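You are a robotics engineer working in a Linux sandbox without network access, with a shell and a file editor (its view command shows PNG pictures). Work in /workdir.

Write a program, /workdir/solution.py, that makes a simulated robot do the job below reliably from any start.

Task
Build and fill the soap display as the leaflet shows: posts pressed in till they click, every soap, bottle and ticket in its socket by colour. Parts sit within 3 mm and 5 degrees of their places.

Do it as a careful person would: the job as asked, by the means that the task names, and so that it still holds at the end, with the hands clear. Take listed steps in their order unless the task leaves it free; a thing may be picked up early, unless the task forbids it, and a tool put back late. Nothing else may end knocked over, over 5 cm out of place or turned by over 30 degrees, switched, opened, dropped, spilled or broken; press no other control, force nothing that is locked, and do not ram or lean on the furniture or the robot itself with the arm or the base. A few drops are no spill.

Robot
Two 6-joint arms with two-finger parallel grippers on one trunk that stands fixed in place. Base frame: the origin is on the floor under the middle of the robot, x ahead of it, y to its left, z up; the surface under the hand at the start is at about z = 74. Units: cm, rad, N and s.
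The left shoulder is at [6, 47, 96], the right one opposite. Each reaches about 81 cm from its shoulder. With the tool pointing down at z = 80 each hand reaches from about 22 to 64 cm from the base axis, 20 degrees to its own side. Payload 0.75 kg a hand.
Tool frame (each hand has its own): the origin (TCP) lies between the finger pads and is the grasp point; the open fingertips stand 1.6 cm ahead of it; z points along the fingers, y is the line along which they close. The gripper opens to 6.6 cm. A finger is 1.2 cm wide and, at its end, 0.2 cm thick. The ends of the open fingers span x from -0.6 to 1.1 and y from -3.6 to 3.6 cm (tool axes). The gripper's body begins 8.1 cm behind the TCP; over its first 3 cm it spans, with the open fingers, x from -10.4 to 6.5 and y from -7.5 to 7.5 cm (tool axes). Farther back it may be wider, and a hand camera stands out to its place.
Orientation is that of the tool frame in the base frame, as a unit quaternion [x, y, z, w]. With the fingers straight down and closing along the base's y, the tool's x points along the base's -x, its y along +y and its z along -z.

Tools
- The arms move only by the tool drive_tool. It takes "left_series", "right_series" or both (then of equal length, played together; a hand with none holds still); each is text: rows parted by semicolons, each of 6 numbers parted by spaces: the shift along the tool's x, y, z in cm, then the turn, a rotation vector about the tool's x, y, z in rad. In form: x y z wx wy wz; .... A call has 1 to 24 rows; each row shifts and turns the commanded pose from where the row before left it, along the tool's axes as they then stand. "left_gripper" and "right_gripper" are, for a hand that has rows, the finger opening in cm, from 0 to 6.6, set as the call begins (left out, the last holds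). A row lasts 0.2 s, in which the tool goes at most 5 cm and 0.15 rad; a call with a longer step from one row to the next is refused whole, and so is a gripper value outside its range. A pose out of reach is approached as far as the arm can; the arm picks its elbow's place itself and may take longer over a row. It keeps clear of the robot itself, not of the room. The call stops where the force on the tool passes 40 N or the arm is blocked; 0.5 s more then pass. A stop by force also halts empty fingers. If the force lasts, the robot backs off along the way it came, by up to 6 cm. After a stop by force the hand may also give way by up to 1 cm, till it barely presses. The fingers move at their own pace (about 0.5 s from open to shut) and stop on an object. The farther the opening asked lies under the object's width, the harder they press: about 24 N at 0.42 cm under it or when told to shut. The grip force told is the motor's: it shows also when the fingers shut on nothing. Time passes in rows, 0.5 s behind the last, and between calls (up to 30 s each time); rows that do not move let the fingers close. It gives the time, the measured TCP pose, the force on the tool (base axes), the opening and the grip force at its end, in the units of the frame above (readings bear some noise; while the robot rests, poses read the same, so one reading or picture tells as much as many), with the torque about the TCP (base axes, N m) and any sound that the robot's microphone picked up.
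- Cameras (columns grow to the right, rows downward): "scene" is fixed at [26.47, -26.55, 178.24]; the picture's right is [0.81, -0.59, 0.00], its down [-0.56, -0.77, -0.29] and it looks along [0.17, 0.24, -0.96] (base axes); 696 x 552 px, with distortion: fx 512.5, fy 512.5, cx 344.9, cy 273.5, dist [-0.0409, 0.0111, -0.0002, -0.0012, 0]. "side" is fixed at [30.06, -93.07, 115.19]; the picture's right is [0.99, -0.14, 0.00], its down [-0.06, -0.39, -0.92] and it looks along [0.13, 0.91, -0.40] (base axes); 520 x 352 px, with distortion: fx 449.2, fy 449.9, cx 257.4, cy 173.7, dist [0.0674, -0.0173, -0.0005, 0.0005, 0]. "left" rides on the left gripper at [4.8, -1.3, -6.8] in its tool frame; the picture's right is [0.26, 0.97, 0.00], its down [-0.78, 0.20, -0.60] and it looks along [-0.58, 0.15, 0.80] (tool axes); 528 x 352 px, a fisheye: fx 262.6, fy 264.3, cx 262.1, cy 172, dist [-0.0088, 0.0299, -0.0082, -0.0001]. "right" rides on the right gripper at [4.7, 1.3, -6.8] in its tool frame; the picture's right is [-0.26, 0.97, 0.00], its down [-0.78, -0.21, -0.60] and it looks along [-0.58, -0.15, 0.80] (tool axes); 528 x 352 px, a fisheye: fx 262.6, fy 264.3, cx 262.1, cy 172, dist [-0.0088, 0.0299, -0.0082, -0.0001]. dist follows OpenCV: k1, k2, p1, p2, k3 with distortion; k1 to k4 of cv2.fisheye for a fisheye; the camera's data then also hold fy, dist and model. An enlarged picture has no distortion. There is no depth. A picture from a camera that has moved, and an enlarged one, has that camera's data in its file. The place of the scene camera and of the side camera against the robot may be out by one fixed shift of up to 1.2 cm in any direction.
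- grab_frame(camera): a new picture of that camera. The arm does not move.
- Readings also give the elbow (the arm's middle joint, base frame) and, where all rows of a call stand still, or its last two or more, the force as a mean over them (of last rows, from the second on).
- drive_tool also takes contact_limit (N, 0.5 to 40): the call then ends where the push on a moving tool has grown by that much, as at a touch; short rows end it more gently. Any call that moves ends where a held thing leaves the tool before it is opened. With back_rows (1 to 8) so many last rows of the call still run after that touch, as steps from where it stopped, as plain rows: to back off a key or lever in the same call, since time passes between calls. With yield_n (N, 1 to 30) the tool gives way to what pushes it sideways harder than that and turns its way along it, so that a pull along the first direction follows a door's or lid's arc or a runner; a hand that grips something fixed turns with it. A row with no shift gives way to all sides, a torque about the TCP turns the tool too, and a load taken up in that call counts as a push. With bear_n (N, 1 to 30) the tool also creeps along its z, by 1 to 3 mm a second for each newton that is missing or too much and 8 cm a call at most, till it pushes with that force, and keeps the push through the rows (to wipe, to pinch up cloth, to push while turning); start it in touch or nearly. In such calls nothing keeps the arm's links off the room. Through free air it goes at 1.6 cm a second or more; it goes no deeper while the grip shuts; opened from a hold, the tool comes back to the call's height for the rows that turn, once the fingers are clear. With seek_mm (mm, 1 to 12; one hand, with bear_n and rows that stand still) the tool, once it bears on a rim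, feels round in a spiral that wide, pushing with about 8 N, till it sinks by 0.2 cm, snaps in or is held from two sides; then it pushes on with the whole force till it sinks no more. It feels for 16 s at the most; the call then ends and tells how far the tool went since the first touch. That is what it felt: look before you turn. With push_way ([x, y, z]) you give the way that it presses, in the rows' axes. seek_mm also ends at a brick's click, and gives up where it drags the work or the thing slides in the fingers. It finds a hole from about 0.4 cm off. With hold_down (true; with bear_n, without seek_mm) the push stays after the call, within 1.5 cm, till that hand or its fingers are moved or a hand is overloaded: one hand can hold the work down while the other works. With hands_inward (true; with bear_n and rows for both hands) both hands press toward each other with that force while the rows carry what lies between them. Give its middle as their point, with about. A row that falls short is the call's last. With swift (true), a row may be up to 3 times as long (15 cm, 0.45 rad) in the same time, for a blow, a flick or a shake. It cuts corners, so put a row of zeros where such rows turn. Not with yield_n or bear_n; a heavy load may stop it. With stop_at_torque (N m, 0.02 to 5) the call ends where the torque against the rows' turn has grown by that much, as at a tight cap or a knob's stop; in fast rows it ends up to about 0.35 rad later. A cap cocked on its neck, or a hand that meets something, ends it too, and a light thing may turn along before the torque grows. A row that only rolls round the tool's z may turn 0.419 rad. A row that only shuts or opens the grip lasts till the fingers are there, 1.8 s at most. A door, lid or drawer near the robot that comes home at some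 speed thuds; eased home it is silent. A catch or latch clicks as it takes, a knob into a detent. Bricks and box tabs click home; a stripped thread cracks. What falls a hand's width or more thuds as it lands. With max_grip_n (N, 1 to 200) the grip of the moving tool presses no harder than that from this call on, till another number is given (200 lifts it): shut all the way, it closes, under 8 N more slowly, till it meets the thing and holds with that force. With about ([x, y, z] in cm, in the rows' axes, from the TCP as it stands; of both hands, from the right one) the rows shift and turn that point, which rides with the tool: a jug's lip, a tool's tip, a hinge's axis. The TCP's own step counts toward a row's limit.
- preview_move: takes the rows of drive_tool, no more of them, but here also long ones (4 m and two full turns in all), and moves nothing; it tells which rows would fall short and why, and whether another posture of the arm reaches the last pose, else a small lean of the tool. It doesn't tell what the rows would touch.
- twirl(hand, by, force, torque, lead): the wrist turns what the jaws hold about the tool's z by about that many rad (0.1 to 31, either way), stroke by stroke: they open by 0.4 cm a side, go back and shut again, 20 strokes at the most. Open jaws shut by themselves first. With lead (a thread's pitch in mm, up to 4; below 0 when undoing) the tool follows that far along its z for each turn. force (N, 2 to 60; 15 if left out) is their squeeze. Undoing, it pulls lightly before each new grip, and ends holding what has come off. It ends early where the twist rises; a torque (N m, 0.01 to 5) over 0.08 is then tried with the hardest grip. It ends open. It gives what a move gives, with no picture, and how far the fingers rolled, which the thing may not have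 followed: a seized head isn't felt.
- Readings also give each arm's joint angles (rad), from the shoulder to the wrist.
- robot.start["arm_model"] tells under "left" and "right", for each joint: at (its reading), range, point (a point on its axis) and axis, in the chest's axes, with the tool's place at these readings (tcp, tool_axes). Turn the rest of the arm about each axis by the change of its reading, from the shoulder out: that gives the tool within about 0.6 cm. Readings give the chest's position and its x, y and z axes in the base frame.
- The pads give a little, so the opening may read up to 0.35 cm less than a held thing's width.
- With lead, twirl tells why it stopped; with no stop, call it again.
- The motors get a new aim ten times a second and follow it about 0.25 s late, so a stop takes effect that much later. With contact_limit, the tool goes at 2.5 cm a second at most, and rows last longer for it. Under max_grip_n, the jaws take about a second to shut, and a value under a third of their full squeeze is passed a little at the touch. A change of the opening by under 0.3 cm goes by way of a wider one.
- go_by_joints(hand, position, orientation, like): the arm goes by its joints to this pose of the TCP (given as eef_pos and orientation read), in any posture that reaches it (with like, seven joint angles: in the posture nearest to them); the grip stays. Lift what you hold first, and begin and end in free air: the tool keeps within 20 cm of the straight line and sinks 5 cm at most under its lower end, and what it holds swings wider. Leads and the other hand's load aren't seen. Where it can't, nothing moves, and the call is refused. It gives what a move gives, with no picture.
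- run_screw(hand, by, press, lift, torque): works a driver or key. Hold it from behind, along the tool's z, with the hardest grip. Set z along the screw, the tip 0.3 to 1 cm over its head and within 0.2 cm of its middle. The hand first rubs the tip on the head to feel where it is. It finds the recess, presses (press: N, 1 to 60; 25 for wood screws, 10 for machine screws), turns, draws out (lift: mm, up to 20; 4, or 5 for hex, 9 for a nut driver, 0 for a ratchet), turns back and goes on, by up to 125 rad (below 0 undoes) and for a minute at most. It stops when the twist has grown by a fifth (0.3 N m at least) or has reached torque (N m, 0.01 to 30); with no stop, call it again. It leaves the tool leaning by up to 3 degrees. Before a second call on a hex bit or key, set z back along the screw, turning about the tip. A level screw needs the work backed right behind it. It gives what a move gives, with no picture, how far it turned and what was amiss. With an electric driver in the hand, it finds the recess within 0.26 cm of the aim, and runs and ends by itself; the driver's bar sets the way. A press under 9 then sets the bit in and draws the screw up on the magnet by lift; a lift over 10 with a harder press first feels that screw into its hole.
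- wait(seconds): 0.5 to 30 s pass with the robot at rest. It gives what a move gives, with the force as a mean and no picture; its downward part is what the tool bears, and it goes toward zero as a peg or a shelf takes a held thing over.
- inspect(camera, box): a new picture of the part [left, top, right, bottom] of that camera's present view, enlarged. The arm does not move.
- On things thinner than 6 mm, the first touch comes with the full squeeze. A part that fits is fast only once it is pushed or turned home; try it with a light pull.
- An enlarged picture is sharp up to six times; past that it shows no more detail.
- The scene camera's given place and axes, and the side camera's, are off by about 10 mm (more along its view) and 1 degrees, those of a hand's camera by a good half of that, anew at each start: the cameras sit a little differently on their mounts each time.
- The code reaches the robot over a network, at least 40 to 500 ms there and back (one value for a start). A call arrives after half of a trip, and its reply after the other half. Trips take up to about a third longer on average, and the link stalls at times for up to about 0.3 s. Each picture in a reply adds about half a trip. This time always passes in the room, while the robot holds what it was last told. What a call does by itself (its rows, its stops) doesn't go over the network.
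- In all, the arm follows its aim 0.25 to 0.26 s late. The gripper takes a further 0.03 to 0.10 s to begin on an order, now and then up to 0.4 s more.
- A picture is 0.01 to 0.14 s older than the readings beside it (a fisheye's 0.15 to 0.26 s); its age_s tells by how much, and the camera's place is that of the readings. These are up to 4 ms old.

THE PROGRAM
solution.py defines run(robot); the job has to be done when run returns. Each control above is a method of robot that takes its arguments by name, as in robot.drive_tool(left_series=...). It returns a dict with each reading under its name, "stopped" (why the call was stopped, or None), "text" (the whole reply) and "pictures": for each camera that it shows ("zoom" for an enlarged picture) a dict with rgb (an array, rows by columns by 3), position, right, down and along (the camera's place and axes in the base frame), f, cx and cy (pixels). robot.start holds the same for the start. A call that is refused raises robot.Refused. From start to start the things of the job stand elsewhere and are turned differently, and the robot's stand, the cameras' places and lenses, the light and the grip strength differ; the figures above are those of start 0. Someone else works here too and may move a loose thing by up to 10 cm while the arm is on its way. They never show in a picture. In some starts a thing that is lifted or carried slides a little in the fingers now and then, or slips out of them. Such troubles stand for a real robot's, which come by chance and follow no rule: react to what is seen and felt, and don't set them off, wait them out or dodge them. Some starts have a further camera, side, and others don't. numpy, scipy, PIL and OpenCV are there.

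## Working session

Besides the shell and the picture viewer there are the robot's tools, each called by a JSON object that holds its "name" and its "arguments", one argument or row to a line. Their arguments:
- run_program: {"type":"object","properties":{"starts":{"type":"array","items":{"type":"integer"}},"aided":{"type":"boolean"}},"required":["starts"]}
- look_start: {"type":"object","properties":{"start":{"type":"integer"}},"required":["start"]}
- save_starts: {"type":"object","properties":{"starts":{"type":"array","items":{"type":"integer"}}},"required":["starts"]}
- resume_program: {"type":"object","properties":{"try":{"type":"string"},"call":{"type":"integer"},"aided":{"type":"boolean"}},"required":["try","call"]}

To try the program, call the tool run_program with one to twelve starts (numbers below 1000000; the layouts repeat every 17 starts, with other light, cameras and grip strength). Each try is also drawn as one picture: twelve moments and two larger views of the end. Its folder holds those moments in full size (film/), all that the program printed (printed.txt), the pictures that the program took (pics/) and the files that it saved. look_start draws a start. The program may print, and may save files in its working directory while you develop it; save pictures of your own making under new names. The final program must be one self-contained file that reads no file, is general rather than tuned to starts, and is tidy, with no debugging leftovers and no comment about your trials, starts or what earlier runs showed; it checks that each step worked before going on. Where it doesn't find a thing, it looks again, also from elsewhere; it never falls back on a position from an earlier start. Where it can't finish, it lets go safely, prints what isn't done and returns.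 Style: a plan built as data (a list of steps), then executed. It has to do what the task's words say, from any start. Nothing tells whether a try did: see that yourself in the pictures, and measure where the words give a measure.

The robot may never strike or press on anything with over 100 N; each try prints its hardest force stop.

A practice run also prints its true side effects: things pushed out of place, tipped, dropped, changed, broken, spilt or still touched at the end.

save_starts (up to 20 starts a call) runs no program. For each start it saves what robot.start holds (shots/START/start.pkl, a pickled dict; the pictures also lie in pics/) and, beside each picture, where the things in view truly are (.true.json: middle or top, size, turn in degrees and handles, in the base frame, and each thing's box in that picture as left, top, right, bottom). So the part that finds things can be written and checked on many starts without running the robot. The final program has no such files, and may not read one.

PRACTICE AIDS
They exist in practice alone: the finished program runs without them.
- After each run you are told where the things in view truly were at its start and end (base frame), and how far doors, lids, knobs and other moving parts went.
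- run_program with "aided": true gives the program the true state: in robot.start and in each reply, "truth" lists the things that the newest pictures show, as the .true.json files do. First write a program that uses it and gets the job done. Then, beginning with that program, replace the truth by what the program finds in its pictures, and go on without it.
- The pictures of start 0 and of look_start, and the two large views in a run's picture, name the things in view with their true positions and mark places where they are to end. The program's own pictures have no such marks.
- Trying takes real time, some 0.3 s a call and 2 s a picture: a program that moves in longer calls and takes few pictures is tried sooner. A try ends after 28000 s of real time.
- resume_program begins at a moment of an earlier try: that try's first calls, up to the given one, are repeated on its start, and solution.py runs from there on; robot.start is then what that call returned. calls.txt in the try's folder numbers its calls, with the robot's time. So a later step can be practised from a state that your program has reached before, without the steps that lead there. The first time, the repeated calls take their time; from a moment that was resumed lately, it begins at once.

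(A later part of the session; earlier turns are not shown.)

```bash
cd /workdir && cat src/c_parts.py src/f_arm.py
```

```text
# ---------------------------------------------------------------- the kit

TABLE = 74.0
OUTLINE, CREASE, RIM, PRINT = range(4)  # sorts of edge


class Shape:
    """A rigid part: solid blocks, and points along its edges with the two faces that meet there."""

    def __init__(self, spacing):
        self.spacing = spacing
        self.blocks = []
        self.drums = []
        self.hulls = []
        self.edges = np.zeros((0, 10))

    def edge(self, a, b, face, other, sort=OUTLINE):
        count = max(3, int(norm(b - a) / self.spacing))
        points = a + np.outer((np.arange(count) + 0.8) / (count + 0.6), b - a)
        self.edges = np.vstack([self.edges, np.c_[points, np.tile([*face, *other, sort], (count, 1))]])

    def block(self, middle, size, joined=()):
        """A box; `joined` lists its faces (axis, sign) that lie against another block."""
        middle, half = np.array(middle, float), np.array(size) / 2
        self.blocks.append((middle, half))
        self.hulls.append((middle + CORNERS * half, None))
        E = np.eye(3)
        for k, s, t in itertools.product(range(3), (-1, 1), (-1, 1)):
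            i, j = (k + 1) % 3, (k + 2) % 3
            if (i, s) not in joined and (j, t) not in joined:
                centre = middle + (s * E[i] + t * E[j]) * half
                self.edge(centre - E[k] * half, centre + E[k] * half, s * E[i], t * E[j])
        return self

    def erase(self, middle, size):
        """Drop the edge points where two blocks meet flush."""
        self.edges = self.edges[np.any(np.abs(self.edges[:, :3] - middle) > np.array(size) / 2, axis=1)]

    def frame(self, middle, size, face, sort):
        """A rectangle in a face: a pocket's rim or a label's border."""
        half, axes = np.array(size) / 2, np.eye(3)[face == 0]
        for out, along in (axes, -axes, axes[::-1], -axes[::-1]):
            self.edge(middle + (out - along) * half, middle + (out + along) * half, face, -out, sort)

    def pocket(self, middle, size):
        self.frame(middle, (*size, 0), EZ, RIM)

    def ring(self, middle, radii, face, sort):
        axes = np.eye(3)[face == 0]
        for way in about_z(np.arange(24) * math.pi / 12)[:, :2, 0]:
            out = unit(way / radii) @ axes
            self.edges = np.vstack([self.edges, [*(middle + way * radii @ axes), *face, *(out if sort == OUTLINE else -out), sort]])

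    def drum(self, low, high, radius, paint=None):
        self.drums.append((low, high, radius, paint))
        self.blocks.append((EZ * (low + high) / 2, np.array([0.9 * radius, 0.9 * radius, (high - low) / 2])))
        circle = radius * np.array([about_z(a)[:, 0] for a in np.arange(12) * math.pi / 6])
        self.hulls.append((np.vstack([circle + low * EZ, circle + high * EZ]), paint))
        return self


# The base's frame lies in its top face, x to the right and y to the back; parts have theirs in their foot.
SUPPORT_SLOTS = [(-12.3, 2.6), (12.3, 2.6)]
POST_HOLES = [(-8.0, 6.6), (8.0, 6.6)]
COLUMNS = [-11.2, -5.6, 0.0, 5.6, 11.2]
SOAP_ROW, TICKET_ROW = -2.9, -6.7
BOTTLE_WELLS = [-8.1, -2.7, 2.7, 8.1]


def kit():
    base = Shape(0.8).block((0, 0, -1.1), (29.0, 16.4, 2.2))
    for (sx, sy), (px, py) in zip(SUPPORT_SLOTS, POST_HOLES):
        base.pocket((sx, sy, 0), (1.28, 3.28))
        base.pocket((px, py, 0), (1.28, 1.06))
    for x in COLUMNS:
        base.pocket((x, SOAP_ROW, 0), (4.16, 2.76))
        base.pocket((x, TICKET_ROW, 0), (3.4, 0.6))
    shelf = Shape(0.7).block((0, 0, 0.9), (28.4, 5.2, 1.8))
    for x, _ in SUPPORT_SLOTS:
        shelf.pocket((x, 0, 1.8), (1.32, 3.32))
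    for x in BOTTLE_WELLS:
        shelf.ring((x, 0, 1.8), 1.68, EZ, RIM)
    support = Shape(0.3).block((0, 0, 2.75), (1.2, 5.2, 5.5))
    support.block((0, 0, -0.55), (1.2, 3.2, 1.1), joined=[(2, 1)]).block((0, 0, 6.05), (1.2, 3.2, 1.1), joined=[(2, -1)])
    support.erase((0, 0, 2.75), (2.0, 3.2, 5.6))
    post = Shape(0.4).block((0, 0, 9.65), (1.6, 1.4, 19.3)).block((0, 0, -0.6), (1.2, 1.0, 1.2), joined=[(2, 1)])
    post.erase((0, 0, 19.3), (2.0, 2.0, 0.1))
    for y in (-0.525, 0.525):
        post.block((0, y, 20.4), (1.6, 0.35, 2.2), joined=[(2, -1)])
    bottle = Shape(0.3).drum(0, 6.6, 1.6).drum(7.6, 9.2, 1.05, "teal")
    for height, radius, face in ((0.08, 1.55, -EZ), (7.6, 1.05, -EZ), (9.2, 1.05, EZ)):
        bottle.ring(height * EZ, radius, face, OUTLINE)
    soap, ticket = Shape(0.35).block((0, 0, 3.3), (4.0, 2.6, 6.6)), Shape(0.2).block((0, 0, 1.7), (3.3, 0.5, 3.4))
    for face in (EY, -EY):
        soap.ring(1.3 * face + 4.15 * EZ, (1.05, 0.77), face, PRINT)
        ticket.frame(0.25 * face + 2.2 * EZ, (2.73, 0, 1.23), face, PRINT)
    leaflet = Shape(1.5).block((0, 0.1, 14.85), (42.0, 0.2, 29.7))
    return {"base": base, "shelf": shelf, "support": support, "post": post, "bottle": bottle, "leaflet": leaflet,
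            "soap": soap, "ticket": ticket, "header": Shape(0.6).block((0, 0, 3.5), (22.0, 0.6, 7.0)),
            "rack": Shape(0.8).block((0, 0, 0.7), (18.4, 5.2, 1.4)),
            "stand": Shape(0.8).block((0, 0, 1.0), (12.0, 3.2, 2.0))}


SHAPES = kit()


class Thing:
    def __init__(self, kind, paint, T=None):
        self.kind, self.paint, self.T = kind, paint, T
        self.shape = SHAPES[kind]
        self.paints = [own or paint for _, own in self.shape.hulls]

    def __repr__(self):
        return f"{self.paint} {self.kind}"

    def boxes(self, T=None):
        T = self.T if T is None else T
        return [(T @ pose(middle), half) for middle, half in self.shape.blocks]

    def corners(self, T=None):
        return np.vstack([apply(frame, CORNERS * half) for frame, half in self.boxes(T)])

    def middle(self):
        return apply(self.T, self.shape.blocks[0][0])

    def resting(self, R, xy, level=TABLE):
        """The pose in which it lies, turned by R, with its middle over xy."""
        lowest = min((points @ R[2]).min() for points, _ in self.shape.hulls)
        return pose([*(xy[:2] - R[:2] @ self.shape.blocks[0][0]), level - lowest], R)


# ---------------------------------------------------------------- one arm

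class Trouble(Exception):
    """A step did not go as it should."""


class NoWay(Trouble):
    """An arm cannot get to where it should."""


def line(A, B, pace):
    """Poses from A (left out) to B, `pace` cm apart at most."""
    step = gap(A, B)
    count = max(1, math.ceil(max(norm(step[:3]) / pace, norm(step[3:]) / min(0.1, 0.06 * pace))))
    return [nudged(A, step * (i + 1) / count) for i in range(count)]


class Arm:
    """Moves one arm by true tool poses, allowing for its calibration, its sag and its joints' friction."""

    SAG = np.array([0, 2.4, 1.9, 16, 8, 35]) / 1000  # rad for each N m of weight
    GIVE = np.array([5, 3.6, 2.6, 15, 9, 35]) / 1000  # rad for each N m that a joint exerts
    STICK = np.array([3.5, 0, 4.5, 2.5, 2.5, 3.5]) / 1000  # rad by which a moving joint trails
    STICK_BY_LOAD = np.array([0, 1.4, 0, 0, 0, 0]) / 1000
    PARKED = np.array([-0.9, 0, 1.5, 0, 1.5, 0])

    def __init__(self, robot, side):
        self.robot, self.side = robot, side
        start = robot.start
        chest = pose(start["chest position"], np.transpose(start["chest axes"]))
        self.chain = self.nominal = Chain(start["arm_model"][side], chest)
        self.sounds = ""
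        self.read(start)
        self.aim = self.nominal.forward(self.q)
        self.lens = View(start["pictures"][side])
        self.mount = self.nominal_mount = inv(self.aim) @ self.lens.T
        self.held = self.in_hand = self.as_taken = None

    def __repr__(self):
        return f"{self.side} arm"

    def read(self, reply):
        """Take in a reply; the joint angles are sharpened by the finer reading of the tool's pose."""
        values = {key[len(self.side) + 1:]: value for key, value in reply.items() if key.startswith(self.side)}
        T = pose(values["eef_pos"], Rotation.from_quat(values["orientation"]).as_matrix())
        q = np.array(values["joint angles"], float)[JOINTS]
        weights = np.repeat([0.07, 0.7], 3)
        J = self.nominal.jacobian(q) * weights[:, None]
        self.q = q + np.linalg.solve(J.T @ J + np.eye(6), J.T @ (weights * gap(self.nominal.forward(q), T)))
        self.opening, self.force = values["gripper_width"], np.array(values["ft_force"], float)
        self.sounds += reply.get("heard") or ""
        self.rested = False

    def heard(self, reply):
        """Take in the reply to a move, and object if the move was cut short or the load is gone."""
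        self.read(reply)
        thing, short = self.held, any("out of reach" in key for key in reply)
        if reply.get("stopped") or short:
            self.aim = self.nominal.forward(self.q if reply.get("stopped") else self.lead(self.q, 0))
        if thing:
            thing.T = self.tool() @ self.in_hand
            if self.opening < 0.25:
                self.held = None
                raise Trouble(f"the {thing} has slipped out of the fingers")
        if reply.get("stopped"):
            raise Trouble(f"the {self} was stopped ({reply['stopped']})")
        if short:
            raise Trouble(f"the {self} fell short")

    def tool(self):
        return self.chain.forward(self.q)

    def parked(self):
        return np.abs(self.q - self.PARKED).max() < 0.1

    def boxes(self, q=None):
        upper, fore, tool = self.chain.frames(self.q if q is None else q)
        parts = [(upper, UPPER_ARM_BOX), (fore, FOREARM_BOX)] + [(tool, b) for b in hand_boxes(self.opening)]
        return [(frame @ T, half) for frame, (T, half) in parts]

    def body_room(self, q, cap=1.0):
        """How much nearer to its body the robot, which goes by its readings, would let the hand come."""
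        local, halves = stacked(finger_hulls(5.0) + PALM_BOXES + [CAMERA_BOX])
        return clearance(self.nominal.forward(q)[..., None, :, :] @ local, halves, stacked([BEAM_BOX, *PEDESTAL_BOXES]), cap + 1) - 1

    def camera(self, q, errors):
        return self.nominal.with_errors(errors).forward(q) @ self.nominal_mount @ nudged(np.eye(4), errors[12:])

    def calibrate(self, postures, cameras):
        """Find the errors of joints, mounting and camera from the camera poses seen in some postures."""
        def misfit(errors):
            return np.r_[(gap(self.camera(postures, errors), cameras) / SIGHTING).ravel(), errors / ARM_ERRORS]
        errors = least_squares(misfit, np.zeros(18), x_scale=ARM_ERRORS, loss="soft_l1").x
        errors = least_squares(misfit, errors, x_scale=ARM_ERRORS, loss="cauchy", f_scale=4).x
        self.chain, self.mount = self.nominal.with_errors(errors), self.nominal_mount @ nudged(np.eye(4), errors[12:])

    def view(self, points=None):
        """A picture by the hand's camera, enlarged round some points if these are given."""
        if not self.rested:
            self.heard(self.robot.wait(seconds=0.5))
            self.rested = True
        if points is None:
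            picture = self.robot.grab_frame(camera=self.side)["pictures"][self.side]
        else:
            self.lens.T = self.tool() @ self.mount
            picture = self.robot.inspect(camera=self.side, box=self.lens.frame_round(points, self.lens.size.min()))["pictures"]["zoom"]
        view = View(picture, self.lens.grey)
        view.T = self.tool() @ self.mount
        view.hidden_by = [(self.tool() @ T, half) for T, half in finger_boxes(self.opening)]
        return view

    def lead(self, q, way):
        """The command under which the joints, moving along `way`, come to rest at q."""
        weight = self.nominal.weight(q)
        return q - self.SAG * weight + (self.STICK + self.STICK_BY_LOAD * np.abs(weight)) * np.tanh(way / 0.002)

    def swing(self, q):
        """Go straight through joint space."""
        command = self.lead(q, q - self.q)
        aim = self.nominal.forward(command)
        try:
            self.heard(self.robot.go_by_joints(
                hand=self.side, position=aim[:3, 3].tolist(), like=np.insert(command, 2, 0).tolist(),
                orientation=Rotation.from_matrix(aim[:3, :3]).as_quat().tolist()))
            self.aim = aim
        except self.robot.Refused as why:
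            log("refused swing", self.q, q, why)
            steps = np.linspace(self.lead(self.q, q - self.q), command, 2 + int(np.abs(q - self.q).max() / 0.07))
            self.drive(self.nominal.forward(steps[1:]))
        if np.abs(self.q - q).max() > 0.3:
            raise Trouble(f"the {self} did not get to its posture")

    def drive(self, aims, opening=None, **options):
        """Send commanded poses as rows."""
        if opening is not None:
            options[f"{self.side}_gripper"] = float(np.clip(opening, 0, 6.6))
        rows = []
        for aim in aims:
            for part in line(self.aim, aim, 4.8):
                rows.append(" ".join(f"{v:.6f}" for v in gap(np.eye(4), inv(self.aim) @ part)))
                self.aim = part
        for first in range(0, len(rows), 24):
            self.heard(self.robot.drive_tool(**{f"{self.side}_series": ";".join(rows[first:first + 24])}, **options))

    def glide(self, poses, rest=True, push=0, **options):
        """Pass through tool poses, one each row, pressing down with `push` N; at rest the command eases off."""
        q, commands = self.q, []
        for T in poses:
            q, before = self.chain.nearest(T, q), q
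            commands.append(self.lead(q, q - before) - push / 100 * self.GIVE * self.chain.jacobian(q)[2])
        if rest:
            commands += [commands[-1], self.lead(q, 0)]
        self.drive(self.nominal.forward(np.array(commands)), **options)

    def move(self, T, pace=2.0, **options):
        self.glide(line(self.tool(), T, pace), **options)

    def settle(self, T, within, tries=3):
        for _ in range(tries):
            if norm(gap(self.tool(), T)[:3]) < within:
                return
            self.move(T)

    def grip(self, opening, **options):
        self.drive([self.aim] * 2, opening, **options)


ARM_ERRORS = np.array([0.02] * 3 + [0.07] * 3 + [1.8] * 3 + [0.02] * 3 + [0.8] * 3 + [0.012] * 3)
SIGHTING = np.repeat([0.06, 0.002], 3)
```

```bash
cd /workdir && cat src/i_planner.py; cat dev/ed.py dev/sm dev/st
```

```text
# ---------------------------------------------------------------- the leaflet's steps, and how to bring them within reach

# seat: the part's place in the base's frame; into: the kind of part that has its socket; depth: that socket's
Step = namedtuple("Step", "kind paint seat into depth")

PLAN = ([Step("support", "wood", (x, y, 0), "base", 1.1) for x, y in SUPPORT_SLOTS]
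        + [Step("shelf", "wood", (0, 2.6, 5.5), "support", 1.1)]
        + [Step("post", "white", (x, y, 0), "base", 1.2) for x, y in POST_HOLES]
        + [Step("header", "teal", (0, 6.6, 19.3), "post", 2.2)]
        + [Step("bottle", paint, (x, 2.6, 6.1), "shelf", 1.2) for x, paint in zip(BOTTLE_WELLS, ("orange", "white", "white", "orange"))]
        + [Step("soap", paint, (x, SOAP_ROW, -1.2), "base", 1.2) for x, paint in zip(COLUMNS, COLOURS)]
        + [Step("ticket", paint, (x, TICKET_ROW, -1.2), "base", 1.2) for x, paint in zip(COLUMNS, COLOURS)])

# the base is slid to one place for each of these; the header would creep along its forks if it were slid later
STAGES = [("support", "shelf"), ("post", "header", "bottle", "soap", "ticket")]

Transfer = namedtuple("Transfer", "cost arm thing goal width take put step", defaults=[None])
Demand = namedtuple("Demand", "arm holds costs")  # tool poses in some frame, any one of which would do
Stroke = namedtuple("Stroke", "arm grip q path blockers")  # the poses through which the base slides; things in its way
Shift = namedtuple("Shift", "estimate spent strokes end")
STROKE_COST, ASIDE_COST, RELAY_COST, UNDONE_COST = 4.0, 5.0, 8.0, 50.0
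MOVABLE = ("soap", "bottle", "support", "post", "shelf")  # these may be put aside, in this order
RELAY_COSTS = {"shelf": 20.0, "header": np.inf, "ticket": 14.0}  # these lack room, or hardly stand


def demand(arm, holds, costs):
    """Of the holds with a finite cost, the cheapest for each orientation of the hand."""
    holds, costs = holds.reshape(-1, 4, 4), np.broadcast_to(costs, holds.shape[:-2]).ravel()
    order = np.argsort(costs)[:np.isfinite(costs).sum()]
    order = order[np.unique(np.rint(50 * holds[order, :3, :2]).astype(int).reshape(-1, 6), axis=0, return_index=True)[1]]
    return Demand(arm, holds[order], costs[order])


def least_cost(demands, frames):
    """For each frame, the cost of the easiest way to meet one of the demands there."""
    best = np.full(len(frames), np.inf)
    for arm, holds, costs in demands:
        wrists = (frames[:, :3] @ backed_off(holds, arm.chain.hand)[:, :, 3].T) - arm.chain.root[:3, 3:]
        span = np.linalg.norm(wrists, axis=1) / (arm.chain.upper + arm.chain.fore)
        likely = np.argsort(costs + excess(span, 0.8, 0.93) + 100 * (span > 0.98), axis=1)[:, :6]
        frame, rank = np.nonzero(np.take_along_axis(span, likely, 1) < 0.98)
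        hold = likely[frame, rank]
        np.minimum.at(best, frame, costs[hold] + effort(arm.chain, frames[frame] @ holds[hold])[0])
    return best


def arcs(points, angles, lengths):
    """How the base slides, in its own frame, when it is pulled at these points in these directions."""
    turns = np.outer(points[:, 0] * np.sin(angles) - points[:, 1] * np.cos(angles), lengths) / 13.0 ** 2
    chords = about_z(angles[:, None] + turns / 2)[..., 0] * (lengths * np.sinc(turns / 2 / math.pi))[..., None]
    return pose(chords, about_z(turns))


class Planner:
    def __init__(self, arms, bench):
        self.arms, self.bench, self.random = arms, bench, np.random.default_rng(0)
        self.grips = dict(GRIPS)

    def shun(self, kind, hold):
        """Make the grips that resemble one which has failed dearer."""
        grips = self.grips[kind]
        alike = ((symmetries(kind)[:, None] @ grips.T)[..., :3, 2] @ hold[:3, 2]).max(0) > 0.97
        self.grips[kind] = grips._replace(cost=grips.cost + alike)

    def parts_for(self, step):
        return [thing for thing in self.bench.loose() if (thing.kind, thing.paint) == (step.kind, step.paint)]

    def stances(self, thing, T, spread_, gone=(), extra=()):
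        obstacles = stacked([*self.bench.obstacles(but=[thing, *gone]), *extra])
        return [stances(arm, thing.kind, T, GRIPS[thing.kind], spread_, obstacles) for arm in self.arms]

    def transfer(self, thing, goal, takes=None, puts=None):
        """The easiest way to carry a thing to a goal in one grip; its cost is infinite where there is none."""
        grips, ways = self.grips[thing.kind], []
        takes, puts = takes or self.stances(thing, thing.T, SPREAD_TO_TAKE), puts or self.stances(thing, goal, SPREAD_TO_LEAVE)
        for arm, take, put in zip(self.arms, takes, puts):
            cost = grips.cost + take.cost + put.cost
            best = cost.argmin()
            ways.append(Transfer(cost[best], arm, thing, goal, grips.width[best], pick_row(take, best), pick_row(put, best)))
        return min(ways, key=lambda way: way.cost)

    def spots(self, thing, keep_out, count=9000):
        """Free places for a thing, and a cost for each that grows with its neighbours' nearness."""
        bench, random = self.bench, self.random
        rests = random.choice([thing.resting(R, np.zeros(2)) for R in (RESTS[thing.kind][0], squared_up(thing.T[:3, :3]))], count)
        places, turns = random.uniform((20, -40, 0), (62, 45, 0), (count, 3)), random.uniform(0, 2 * math.pi, count)
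        places[::3], turns[::3] = random.normal(thing.middle() * (1, 1, 0), (8, 5, 0), (count // 3, 3)), random.normal(0, 0.2, count // 3)
        for shelf in bench.all("shelf") * (thing.kind == "support"):  # lying between the arms, it serves as a table too
            places[:300] = apply(shelf.T, random.uniform((-8, 0, 1.8), (8, 0, 1.8), (300, 3))) - TABLE * EZ
        poses = pose(places, about_z(turns)) @ rests
        local, halves = stacked(thing.boxes(np.eye(4)))
        room = clearance(poses[:, None] @ local, halves, stacked(bench.standing(but=[thing]) + list(keep_out)), 6.0)
        room[(places[:, 2] > 1) & (room > -0.3)] = 4.0
        free = (room > 1.2) & (bench.overhang(thing, poses) < 0.5)
        return poses[free], excess(room[free], 6.0, 2.5)

    def detour(self, thing, puts=None, keep_out=(), to_come=(), further=True):
        """The easiest transfer to a free spot, from which a second one reaches the stances `puts`, if given."""
        grips, (spots, cost) = self.grips[thing.kind], self.spots(thing, keep_out)
        takes = self.stances(thing, thing.T, SPREAD_TO_TAKE)
        holds = symmetries(thing.kind)[:, None] @ grips.T
        hope = cost + sum(least_cost([demand(arm, holds, grips.cost + end.cost) for arm, end in zip(self.arms, ends)], spots)
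                          for ends in (takes, puts or takes))
        ways, onward = [], []
        for _ in range(min(40, np.isfinite(hope).sum())):
            i = hope.argmin()
            there = self.stances(thing, spots[i], SPREAD_TO_TAKE, extra=to_come)
            first, second = self.transfer(thing, spots[i], takes, there), self.transfer(thing, None, there, puts or takes)
            if np.isfinite(second.cost):
                onward.append(there)
            if np.isfinite(first.cost + second.cost):
                ways.append(first._replace(cost=cost[i] + first.cost + second.cost))
                if len(ways) == 4:
                    break
            else:
                hope += 0.3 * (spots[:, 2, :3] @ spots[i, 2, :3] > 0.9)
            hope[i] = np.inf
        if puts and onward and further and not ways:  # it takes yet another spot to turn the thing
            roomiest = max(onward, key=lambda ends: sum(np.isfinite(end.cost).sum() for end in ends))
            way = self.detour(thing, roomiest, keep_out, to_come, further=False)
            ways.append(way._replace(cost=way.cost + RELAY_COST))
        return min(ways, key=lambda way: way.cost, default=Transfer(np.inf, None, thing, thing.T, 0, None, None))

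    def next_move(self, step):
        """The transfer to make next for a step: its part to its seat or to a handier spot, or a neighbour out of the way."""
        goal, parts = self.bench.base.T @ pose(step.seat), self.parts_for(step)
        puts = self.stances(parts[0], goal, SPREAD_TO_LEAVE)
        ways = [self.transfer(part, goal, puts=puts)._replace(step=step) for part in parts]
        if min(way.cost for way in ways) > RELAY_COST:
            extra = RELAY_COSTS.get(step.kind, RELAY_COST) - 4
            ways += [way._replace(cost=way.cost + extra) for way in (self.detour(part, puts) for part in parts)]
        if np.isinf(min(way.cost for way in ways)) and np.isinf(self.grip_cost(parts[0])):
            near = [other for other in self.neighbours(parts[0], 10.0) if other not in parts and other.kind != "header"]
            if np.isfinite(self.grip_cost(parts[0], near)):
                for other in near:
                    way = self.detour(other, keep_out=[(T, half + 10) for T, half in parts[0].boxes()])
                    ways.append(way._replace(cost=way.cost + min(self.grip_cost(parts[0], [other]), 20)))
        return min(ways, key=lambda way: way.cost)

    def neighbours(self, thing, within):
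        return [other for other in self.bench.loose()
                if other is not thing and clearance(*stacked(other.boxes()), stacked(thing.boxes()), within) < within]

    def grip_cost(self, thing, gone=()):
        return min(take.cost.min() for take in self.stances(thing, thing.T, SPREAD_TO_TAKE, gone))

    def outlook(self, steps, shift):
        """For each part that a shift would sweep or hem in: the stances at its seat, and the display by then."""
        bench = self.bench
        wanted = {thing: (None, []) for stroke in shift.strokes for thing in stroke.blockers}
        with bench.imagined():
            bench.base.T = shift.end
            for step in steps:
                bench.follow_base()
                cost, part = min(((self.grip_cost(part), part) for part in self.parts_for(step)), key=lambda pair: pair[0])
                if part in wanted or part.kind in MOVABLE and cost > RELAY_COST and self.grip_cost(part, bench.display()) < cost - 3:
                    wanted[part] = (self.stances(part, bench.base.T @ pose(step.seat), SPREAD_TO_LEAVE),
                                    [b for thing in bench.display() for b in thing.boxes()])
                bench.seated[part] = pose(step.seat)
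        return wanted

    def clear_and_slide(self, steps, shift):
        """Imagine a shift's strokes, with the parts in its way put aside as soon as they can be; None if they cannot."""
        bench, actions, wanted = self.bench, [], self.outlook(steps, shift)
        yard = [(pose(shift.end[:3, 3]), np.array([30, 19, 5]))]
        for i, stroke in enumerate([*shift.strokes, None]):
            swept = [b for later in shift.strokes[i:] for T in later.path[::-2] for b in bench.base.boxes(T)]
            for thing in sorted(wanted, key=lambda part: MOVABLE.index(part.kind)):
                (puts, to_come), keep_out = wanted[thing], swept + yard * (thing.kind in ("soap", "bottle"))
                move = self.detour(thing, puts, keep_out, to_come)
                if np.isinf(move.cost) and puts:
                    move = self.detour(thing, None, keep_out, to_come)
                if np.isfinite(move.cost):
                    actions.append(move)
                    thing.T = move.goal
                    del wanted[thing]
                elif stroke and thing in stroke.blockers:
                    log("  stuck", thing, i)
                    return None
            if stroke:
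                actions.append(stroke)
                bench.base.T = stroke.path[-1]
                bench.follow_base()
        return actions

    def rehearse(self, steps, limit):
        """Imagine some steps and give their cost; one that cannot be done counts much."""
        bench, cost = self.bench, 0
        for step in itertools.takewhile(lambda _: cost < limit, steps):
            own = 0
            for _ in range(3):
                move = self.next_move(step)
                move.thing.T, own = move.goal, own + move.cost
                if move.step or np.isinf(own):
                    break
            cost += min(own if move.step else np.inf, UNDONE_COST * (2 if step is steps[0] else 1))
            bench.seated[move.thing if move.step else self.parts_for(step)[0]] = pose(step.seat)
            bench.follow_base()
        if steps[0].kind not in STAGES[-1]:  # the base has to be slid on from here
            cost += min(self.grip_cost(bench.base), UNDONE_COST)
        return cost

    def arrangement(self, steps):
        """The transfers and strokes that bring the base to where some steps are easiest, their own trouble counted."""
        best, least, tried = [], np.inf, []
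        for shift in sorted(self.shifts(steps), key=lambda other: other.estimate):
            if len(tried) == 14 or 1.2 * shift.estimate + 2 > least:
                break
            if not shift.strokes or all(norm(gap(shift.end, other) / np.repeat([3.5, 0.25], 3)) > 1 for other in tried):
                tried.append(shift.end)
                with self.bench.imagined():
                    actions = self.clear_and_slide(steps, shift)
                    if actions is None:
                        continue
                    cost = shift.spent + sum(ASIDE_COST + 0.2 * move.cost for move in actions if isinstance(move, Transfer))
                    cost += self.rehearse(steps, least - cost)
                log("  rehearsed", shift.end[:2, 3], math.degrees(heading(shift.end[:3, 0])), [getattr(a, "thing", a.arm.side[0]) for a in actions], shift.estimate, cost)
                if cost < least:
                    best, least = actions, cost
        return best

    def display_boxes(self, seated):
        """The table and the seated parts, in the base's frame."""
        return [box((-60, 60), (-60, 60), (-9, -2.35))] + [b for thing, T in seated.items() for b in thing.boxes(T)]

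    def demands(self, steps):
        """For each step, the tool poses in the base's frame that would seat its part; then those that slide it on."""
        seated = dict(self.bench.seated)
        for step in steps:
            grips = self.grips[step.kind]
            takes = {thing: np.array([take.cost for take in self.stances(thing, thing.T, SPREAD_TO_TAKE, seated)])
                     for thing in self.parts_for(step) if thing not in seated}
            thing = min(takes, key=lambda part: takes[part].min())
            holds = pose(step.seat) @ symmetries(step.kind)[:, None] @ grips.T
            cost, down = np.full(holds.shape[:2], np.inf), holds[..., 2, 2] < 0.2
            cost[down] = crowding(holds[down], np.broadcast_to(grips.width + SPREAD_TO_LEAVE, down.shape)[down],
                                  stacked(self.display_boxes(seated) + self.bench.base.boxes(np.eye(4))))
            relay = RELAY_COSTS.get(step.kind, RELAY_COST) + min(takes[thing].min(), RELAY_COST)
            yield [demand(arm, holds, cost + grips.cost + np.minimum(take, relay)) for arm, take in zip(self.arms, takes[thing])]
            seated[thing] = pose(step.seat)
        if len(seated) < len(PLAN):
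            grips = self.base_grips(seated)
            yield [demand(arm, grips.T, grips.cost) for arm in self.arms]

    def base_grips(self, seated):
        grips, around = self.grips["base"], stacked(self.display_boxes(seated))
        return grips._replace(cost=grips.cost + 0.5 * crowding(grips.T, grips.width + SPREAD_TO_TAKE, around))

    def pulls(self, arm, frames, grips, around):
        """Random strokes from some poses of the base: (index of the pose, grips, postures, paths, cost at each point)."""
        origin, grips = self.random.integers(len(frames), size=12000), pick_row(grips, self.random.integers(len(grips.T), size=12000))
        cost, q = effort(arm.chain, frames[origin] @ grips.T)
        keep = np.flatnonzero(cost + grips.cost < 5)[:min(2500, 700 * len(frames))]
        origin, grips, cost, q = origin[keep], pick_row(grips, keep), cost[keep], q[keep]
        lengths = np.arange(0, 21, 1.25)
        paths = frames[origin, None] @ arcs((grips.T @ pose(PAD))[:, :3, 3], self.random.uniform(0, 2 * math.pi, len(q)), lengths)
        tools = paths @ grips.T[:, None]
        postures = arm.chain.postures(tools)
        postures = postures[np.arange(len(q)), :, np.abs(postures[:, 0] - q[:, None]).sum(-1).argmin(-1)]
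        smooth = np.abs(np.diff(postures, axis=1, prepend=postures[:, :1])).max(-1) < 0.5
        local, halves = stacked(PALM_BOXES + [CAMERA_BOX] + finger_hulls(3.0)[:2])
        smooth[:, ::2] &= clearance(tools[:, ::2, None] @ local, halves, around, 0.3) > 0.2
        smooth[:, ::2] &= arm.body_room(postures[:, ::2], 4.1) > 4.0
        strain = np.maximum.accumulate(np.where(smooth, arm.chain.strain(postures), np.inf), axis=1)
        return origin, grips, q, paths, STROKE_COST + (grips.cost + 0.3 * cost)[:, None] + 0.5 * strain + 0.04 * lengths

    def shifts(self, steps):
        """Ways to slide the base, each with an estimate of what it and some steps after it would cost."""
        bench, demands, grips = self.bench, list(self.demands(steps)), self.base_grips(self.bench.seated)
        movable = [thing for thing in bench.loose() if thing.kind in MOVABLE]
        strip = [box((0, bench.near_edge + 6), (-60, 60), (TABLE, TABLE + 1)) for thing in movable if thing.kind == "shelf"]
        around, fixed = stacked(bench.standing(bench.display())), stacked(bench.standing(bench.display() + movable) + strip)
        (slab, half), = bench.base.boxes(np.eye(4))

        def too_near(paths, obstacles):
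            room = clearance(paths[:, :, None] @ slab, half + 20 * EZ, obstacles, 1.6)
            return np.logical_or.accumulate(room < np.minimum(1.5, room[:, :1] - 0.1 + 0.12 * np.arange(room.shape[1])), axis=1)

        def total(frames, spent, limit):
            spent = spent + excess(bench.overhang(bench.base, frames), 0.5, 2.0)
            for step_demands in demands:
                hopeful = spent < limit
                spent[hopeful] += np.minimum(least_cost(step_demands, frames[hopeful]),
                                             UNDONE_COST * (2 if step_demands is demands[0] else 1))
            return spent

        frames, spent, moved, ways = bench.base.T[None], np.zeros(1), np.zeros((1, len(movable)), bool), [[]]
        found, known = [Shift(total(frames, spent, np.inf)[0], 0, [], bench.base.T)], {}
        for _ in range(6):
            reached, limit = {}, min(shift.estimate for shift in found) + 15
            for arm in self.arms:
                origin, held, q, paths, cost = self.pulls(arm, frames, grips, around)
                cost[too_near(paths, fixed) | np.logical_or.accumulate(bench.overhang(bench.base, paths) > 5, axis=1)] = np.inf
                swept = np.zeros((*cost.shape, len(movable)), bool)
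                for thing in movable:
                    room_for_it = self.neighbours(thing, 8.0) if thing.kind == "shelf" else []
                    together = [other is thing or other in room_for_it and other.kind in ("soap", "bottle") for other in movable]
                    swept[..., together] |= too_near(paths, stacked(thing.boxes()))[..., None]
                swept &= ~moved[origin, None]
                cost += spent[origin, None] + ASIDE_COST * swept.sum(-1)
                cells = np.rint(np.dstack([paths[..., :2, 3] / 2, np.arctan2(paths[..., 1, 0], paths[..., 0, 0]) / 0.14])).tolist()
                for i, j in np.argwhere(cost < limit - len(steps)).tolist():
                    cell = tuple(cells[i][j])
                    if j > 1 and cost[i, j] < known.get(cell, np.inf):
                        stroke = Stroke(arm, pick_row(held, i), q[i], paths[i, :j + 1], list(itertools.compress(movable, swept[i, j])))
                        known[cell] = cost[i, j]
                        reached[cell] = paths[i, j], cost[i, j], moved[origin[i]] | swept[i, j], ways[origin[i]] + [stroke]
            if not reached:
                break
            *columns, ways = zip(*reached.values())
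            frames, spent, moved = map(np.array, columns)
            found += [Shift(estimate, spent[i] - ASIDE_COST * moved[i].sum(), ways[i], frames[i])
                      for i, estimate in enumerate(total(frames, spent, limit)) if estimate < limit]
        return found
def ed(f,*pairs):
    import glob
    p=glob.glob(f'/workdir/src/{f}*')[0] if '/' not in f else f
    s=open(p).read()
    for a,b in zip(pairs[::2],pairs[1::2]):
        if isinstance(a,tuple):
            i=s.index(a[0]);j=s.index(a[1],i) if a[1] else len(s);s=s[:i]+b+s[j:]
        else:
            assert s.count(a)==1,(s.count(a),a)
            s=s.replace(a,b)
    open(p,'w').write(s)
#!/bin/bash
for d in /workdir/runs/$1_start*; do echo "## $(basename $d) $(grep -o 'real [0-9]*' $d/log.txt | tail -1)"; grep -E "PRINT|Error|DONE|!!" $d/log.txt | sed -E 's/PRINT (Taking stock, as )?(the )?//; s/^\[([0-9]+) [0-9]+\]/\1/' | cut -c1-${2:-110} | awk '{k=$0;sub(/^[0-9]+ /,"",k); if(k==p){printf ",%s",$1}else{printf "\n  %s",$0};p=k}END{print ""}' | sed '/^$/d'; done
#!/usr/bin/env python3
import sys,glob,re
for d in sorted(glob.glob(f'/workdir/runs/{sys.argv[1]}_start*')):
    out=[]
    for blk in re.split(r'(?=\[\d+ \d+\] === )',open(d+'/log.txt').read())[1:]:
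        h=blk.split('\n')[0].split()
        if h[3]=='slide': out.append('>');continue
        n=blk.count(' sink ')
        out.append(('~' if h[6]=='None' else '')+h[5][:2]+str(n)+('@'+h[0][1:] if n>3 else ''))
    print(d[-3:],*out)
```

```bash
cd /workdir && grep -h " sight " runs/019_*/log.txt | awk '{print $5,$6}' | sort -k1,1 -k2,2n | awk '{a[$1]=a[$1]" "substr($2,2,3); n[$1]++} END{for(k in a) print k,n[k],substr(a[k],1,90)}'; cat dev/vrun.py; cat dev/vb.py; ls bench | head -60 | tr '\n' ' '
```

```text
shelf 16  .48 .94 .94 .98 .99 .99 .99 .99 .99 .99 .99 .99 .99 .99 .99 .99
base 37  .87 .88 .91 .92 .92 .93 .94 .94 .94 .94 .95 .95 .95 .95 .95 .95 .96 .96 .97 .97 .97 .97 .
support 34  .8 .85 .86 .87 .87 .89 .91 .92 .93 .94 .95 .95 .96 .96 .96 .96 .97 .97 .97 .97 .97 .98 .9
post 49  .70 .72 .78 .78 .83 .87 .88 .92 .92 .93 .94 .94 .95 .95 .95 .95 .95 .96 .98 .98 .98 .98 .
header 10  .67 .84 .87 .89 .89 .90 .92 .93 .94 .95
bottle 35  .22 .22 .37 .64 .69 .72 .75 .78 .78 .79 .80 .80 .81 .81 .82 .82 .82 .82 .83 .84 .84 .86 .
ticket 35  .64 .86 .90 .92 .93 .93 .93 .93 .94 .94 .95 .95 .95 .95 .95 .95 .97 .97 .97 .97 .97 .97 .
soap 43  .75 .83 .86 .92 .94 .96 .96 .96 .96 .97 .97 .97 .97 .97 .97 .97 .97 .97 .97 .98 .98 .98 .
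# python3 dev/vrun.py 'dict(...)' kinds [maxk] : rerun gauges on the benchmark
import os;os.environ['OMP_NUM_THREADS']=os.environ['OPENBLAS_NUM_THREADS']='1'
exec(open('/workdir/dev/lib.py').read());exec(open('/workdir/dev/vb.py').read())
from multiprocessing import Pool
def log(*a): pass
class FA:
    def tool(s): return s.T
def regauge(r,arm):
    w,views,thing,step=setup(r);g=r['grasp'];a=[a for a in r['arms'] if a[1]][0]
    if getattr(arm,'g',None)!=g[0]: arm.g=g[0];arm.k=0;arm.hold=min(symmetries(thing.kind)@g[3],key=lambda h:norm(gap(inv(h),a[2])[3:]));arm.in_hand=arm.as_taken=pinched(inv(g[1])@g[2]@g[3]@inv(arm.hold),arm.hold)
    arm.T=a[0];arm.opening=a[3];w.views_of=lambda *a:views
    return w.gauge(Transfer(0,arm,thing,None,0,None,Stance(0,arm.hold,None),step))
def one(run):
    rows=[];arm=FA();arm.k=0
    for r in records(run):
        kind=r['things'][r['thing']][0]
        if r['fn']!='measure' or not(KINDS=='all' or kind in KINDS): continue
        if r['caller']=='gauge':
            arm.k+=1
            if getattr(arm,'g',None)==r['grasp'][0] and arm.k>=MAXK: continue
            s=regauge(r,arm)
        elif 'check' in sys.argv:
            w,views,thing,step=setup(r);m=w.measure;box_=[]
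            w.measure=lambda *a:box_.append(m(*a)) or box_[0];w.check_seated(views,thing,step);s=box_[0]
        else: continue
        e=error(r,s.T,s.seat);e0=error(r,*r['result'][:2])
        if e is not None: e[3]=wrap(e[3],math.pi);e0[3]=wrap(e0[3],math.pi)
        rows.append((kind+' '+r['caller'][:5],e,s.share,run[-3:],r['n'],e0,r['result'][2]))
    return rows
if __name__=='__main__':
    globals().get('PAR',{}).update(eval(sys.argv[1]));KINDS=sys.argv[2];MAXK=int(sys.argv[3]);t0=time.time()
    with Pool(2) as p: rows=sum(p.map(one,[os.path.basename(f)[:-4] for f in sorted(glob.glob('/workdir/bench/%s*.pkl'%os.environ.get('B',''))) if '184' not in f],1),[])
    if 'old' in sys.argv: report([(k,e0,s0) for k,e,s,_,_,e0,s0 in rows]);print()
    print(sys.argv[1],'%.0f s'%(time.time()-t0));report(rows)
    if '-v' in sys.argv:
        for k,e,s,run,n,*_ in rows:
            if e is not None and (np.abs(e[:4])>[.2,.2,.25,.05]).any(): print(run,n,k,e.round(2),round(s,2))
# vision benchmark helpers (exec after lib.py)
NAMES={'support':'shelf support','shelf':'bottle shelf','header':'header board','soap':'%s soap box','ticket':'%s price ticket','bottle':'%s hand wash bottle','base':'display base','post':'post'}
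def records(pat='*'):
    for p in sorted(glob.glob(f'/workdir/bench/{pat}.pkl')):
        f=open(p,'rb')
        while True:
            try: yield pickle.load(f)
            except Exception: break
def centre(kind,T):
    c=Thing(kind,None).corners(np.eye(4));return apply(T,(c.max(0)+c.min(0))/2)
def truth_of(r,i):
    kind,paint,T=r['things'][i];name=NAMES[kind].replace('%s',paint or '')
    c=[t for t in r['truth'] if t['name']==name or kind=='post' and 'post' in t['name']];c=[t for t in c if norm(t['centre']-centre(kind,T))<4.5]
    return min(c[::-1],key=lambda t:round(norm(t['centre']-centre(kind,T)))) if c else None
def true_rel(r):
    """true centre in the base's frame, yaw rel. base, tilt"""
    t,b=truth_of(r,r['thing']),truth_of(r,1)
    if not t or not b: return None
    B=pose(np.array(b['centre'])+1.1*EZ,about_z(np.radians(b['yaw'])))
    pts=[(np.zeros(2),B[:2,3])]
    for i,T in r['seated'].items():
        s=truth_of(r,i)
        if s and i!=r['thing'] and r['things'][i][0] in('support','soap','ticket','shelf'):
            c=centre(r['things'][i][0],T)
            if norm(apply(B,c)-s['centre'])<.35: pts.append((c[:2],np.array(s['centre'][:2])))
    if len(pts)>1:
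        a,c=map(np.array,zip(*pts));y0=np.radians(b['yaw'])
        x=least_squares(lambda x:np.r_[(a@about_z(x[2])[:2,:2].T+x[:2]-c).ravel()/.04,(x[2]-y0)/.005],[*B[:2,3],y0]).x
        B=pose([*x[:2],B[2,3]],about_z(x[2]))
    return apply(inv(B),t['centre']),np.radians(t['yaw'])-heading(B[:3,0]),np.radians(t['tilt'])
def error(r,T,seat):
    tr=true_rel(r)
    if tr is None: return None
    kind=r['things'][r['thing']][0];rel=pose(r['step'][2])@inv(seat)@T
    return np.r_[centre(kind,rel)-tr[0],math.acos(min(1,abs(rel[2,2])))-tr[2],0 if kind=='bottle' else wrap(heading(rel[:3,0])-tr[1],math.pi)]
def setup(r,cls=None):
    w=(cls or Job).__new__(cls or Job);b=w.bench=Bench.__new__(Bench)
    b.things=[Thing(*t) for t in r['things']];b.base=b.things[1];b.seated={b.things[i]:T for i,T in r['seated'].items()};b.clutter=[];b.missing=[]
    views=[]
    for p,T,g,h in r['views']:
        v=View(dict(p,rgb=cv2.imdecode(p['png'],1)),g);v.T=T;v.hidden_by=h;views.append(v)
    return w,views,b.things[r['thing']],Step(*r['step']) if r['step'] else None
def report(rows):
    for key in sorted({k for k,*_ in rows}):
        E=np.abs([e for k,e,*_ in rows if k==key and e is not None]);S=[s for k,e,s,*_ in rows if k==key]
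        if len(E): print('%-22s n=%3d'%(key,len(E)),'med',np.median(E,0).round(2),'p90',np.percentile(E,90,0).round(2),'bad',int(np.sum((E[:,:2].max(1)>.2)|(E[:,2]>.25)|(E[:,3]>.05))),'share',np.percentile(S,[0,3,10,50]).round(2))
        else: print('%-22s'%key,len(S),'share',np.percentile(S,[0,3,10,50]).round(2))
017_start170.pkl 017_start171.pkl 017_start172.pkl 017_start173.pkl 017_start174.pkl 017_start175.pkl 017_start176.pkl 017_start178.pkl 017_start179.pkl 017_start180.pkl 017_start184.pkl 017_start186.pkl 019_start187.pkl 019_start187.sink 019_start187.truth 019_start188.pkl 019_start188.sink 019_start188.truth 019_start190.pkl 019_start190.sink 019_start190.truth 019_start192.pkl 019_start192.sink 019_start192.truth 019_start194.pkl 019_start194.sink 019_start194.truth 019_start196.pkl 019_start196.sink 019_start196.truth 019_start198.pkl 019_start198.sink 019_start198.truth 019_start199.pkl 019_start199.sink 019_start199.truth 019_start200.pkl 019_start200.sink 019_start200.truth 019_start201.pkl 019_start201.sink 019_start202.pkl 019_start202.sink 019_start203.pkl 019_start203.sink 
```

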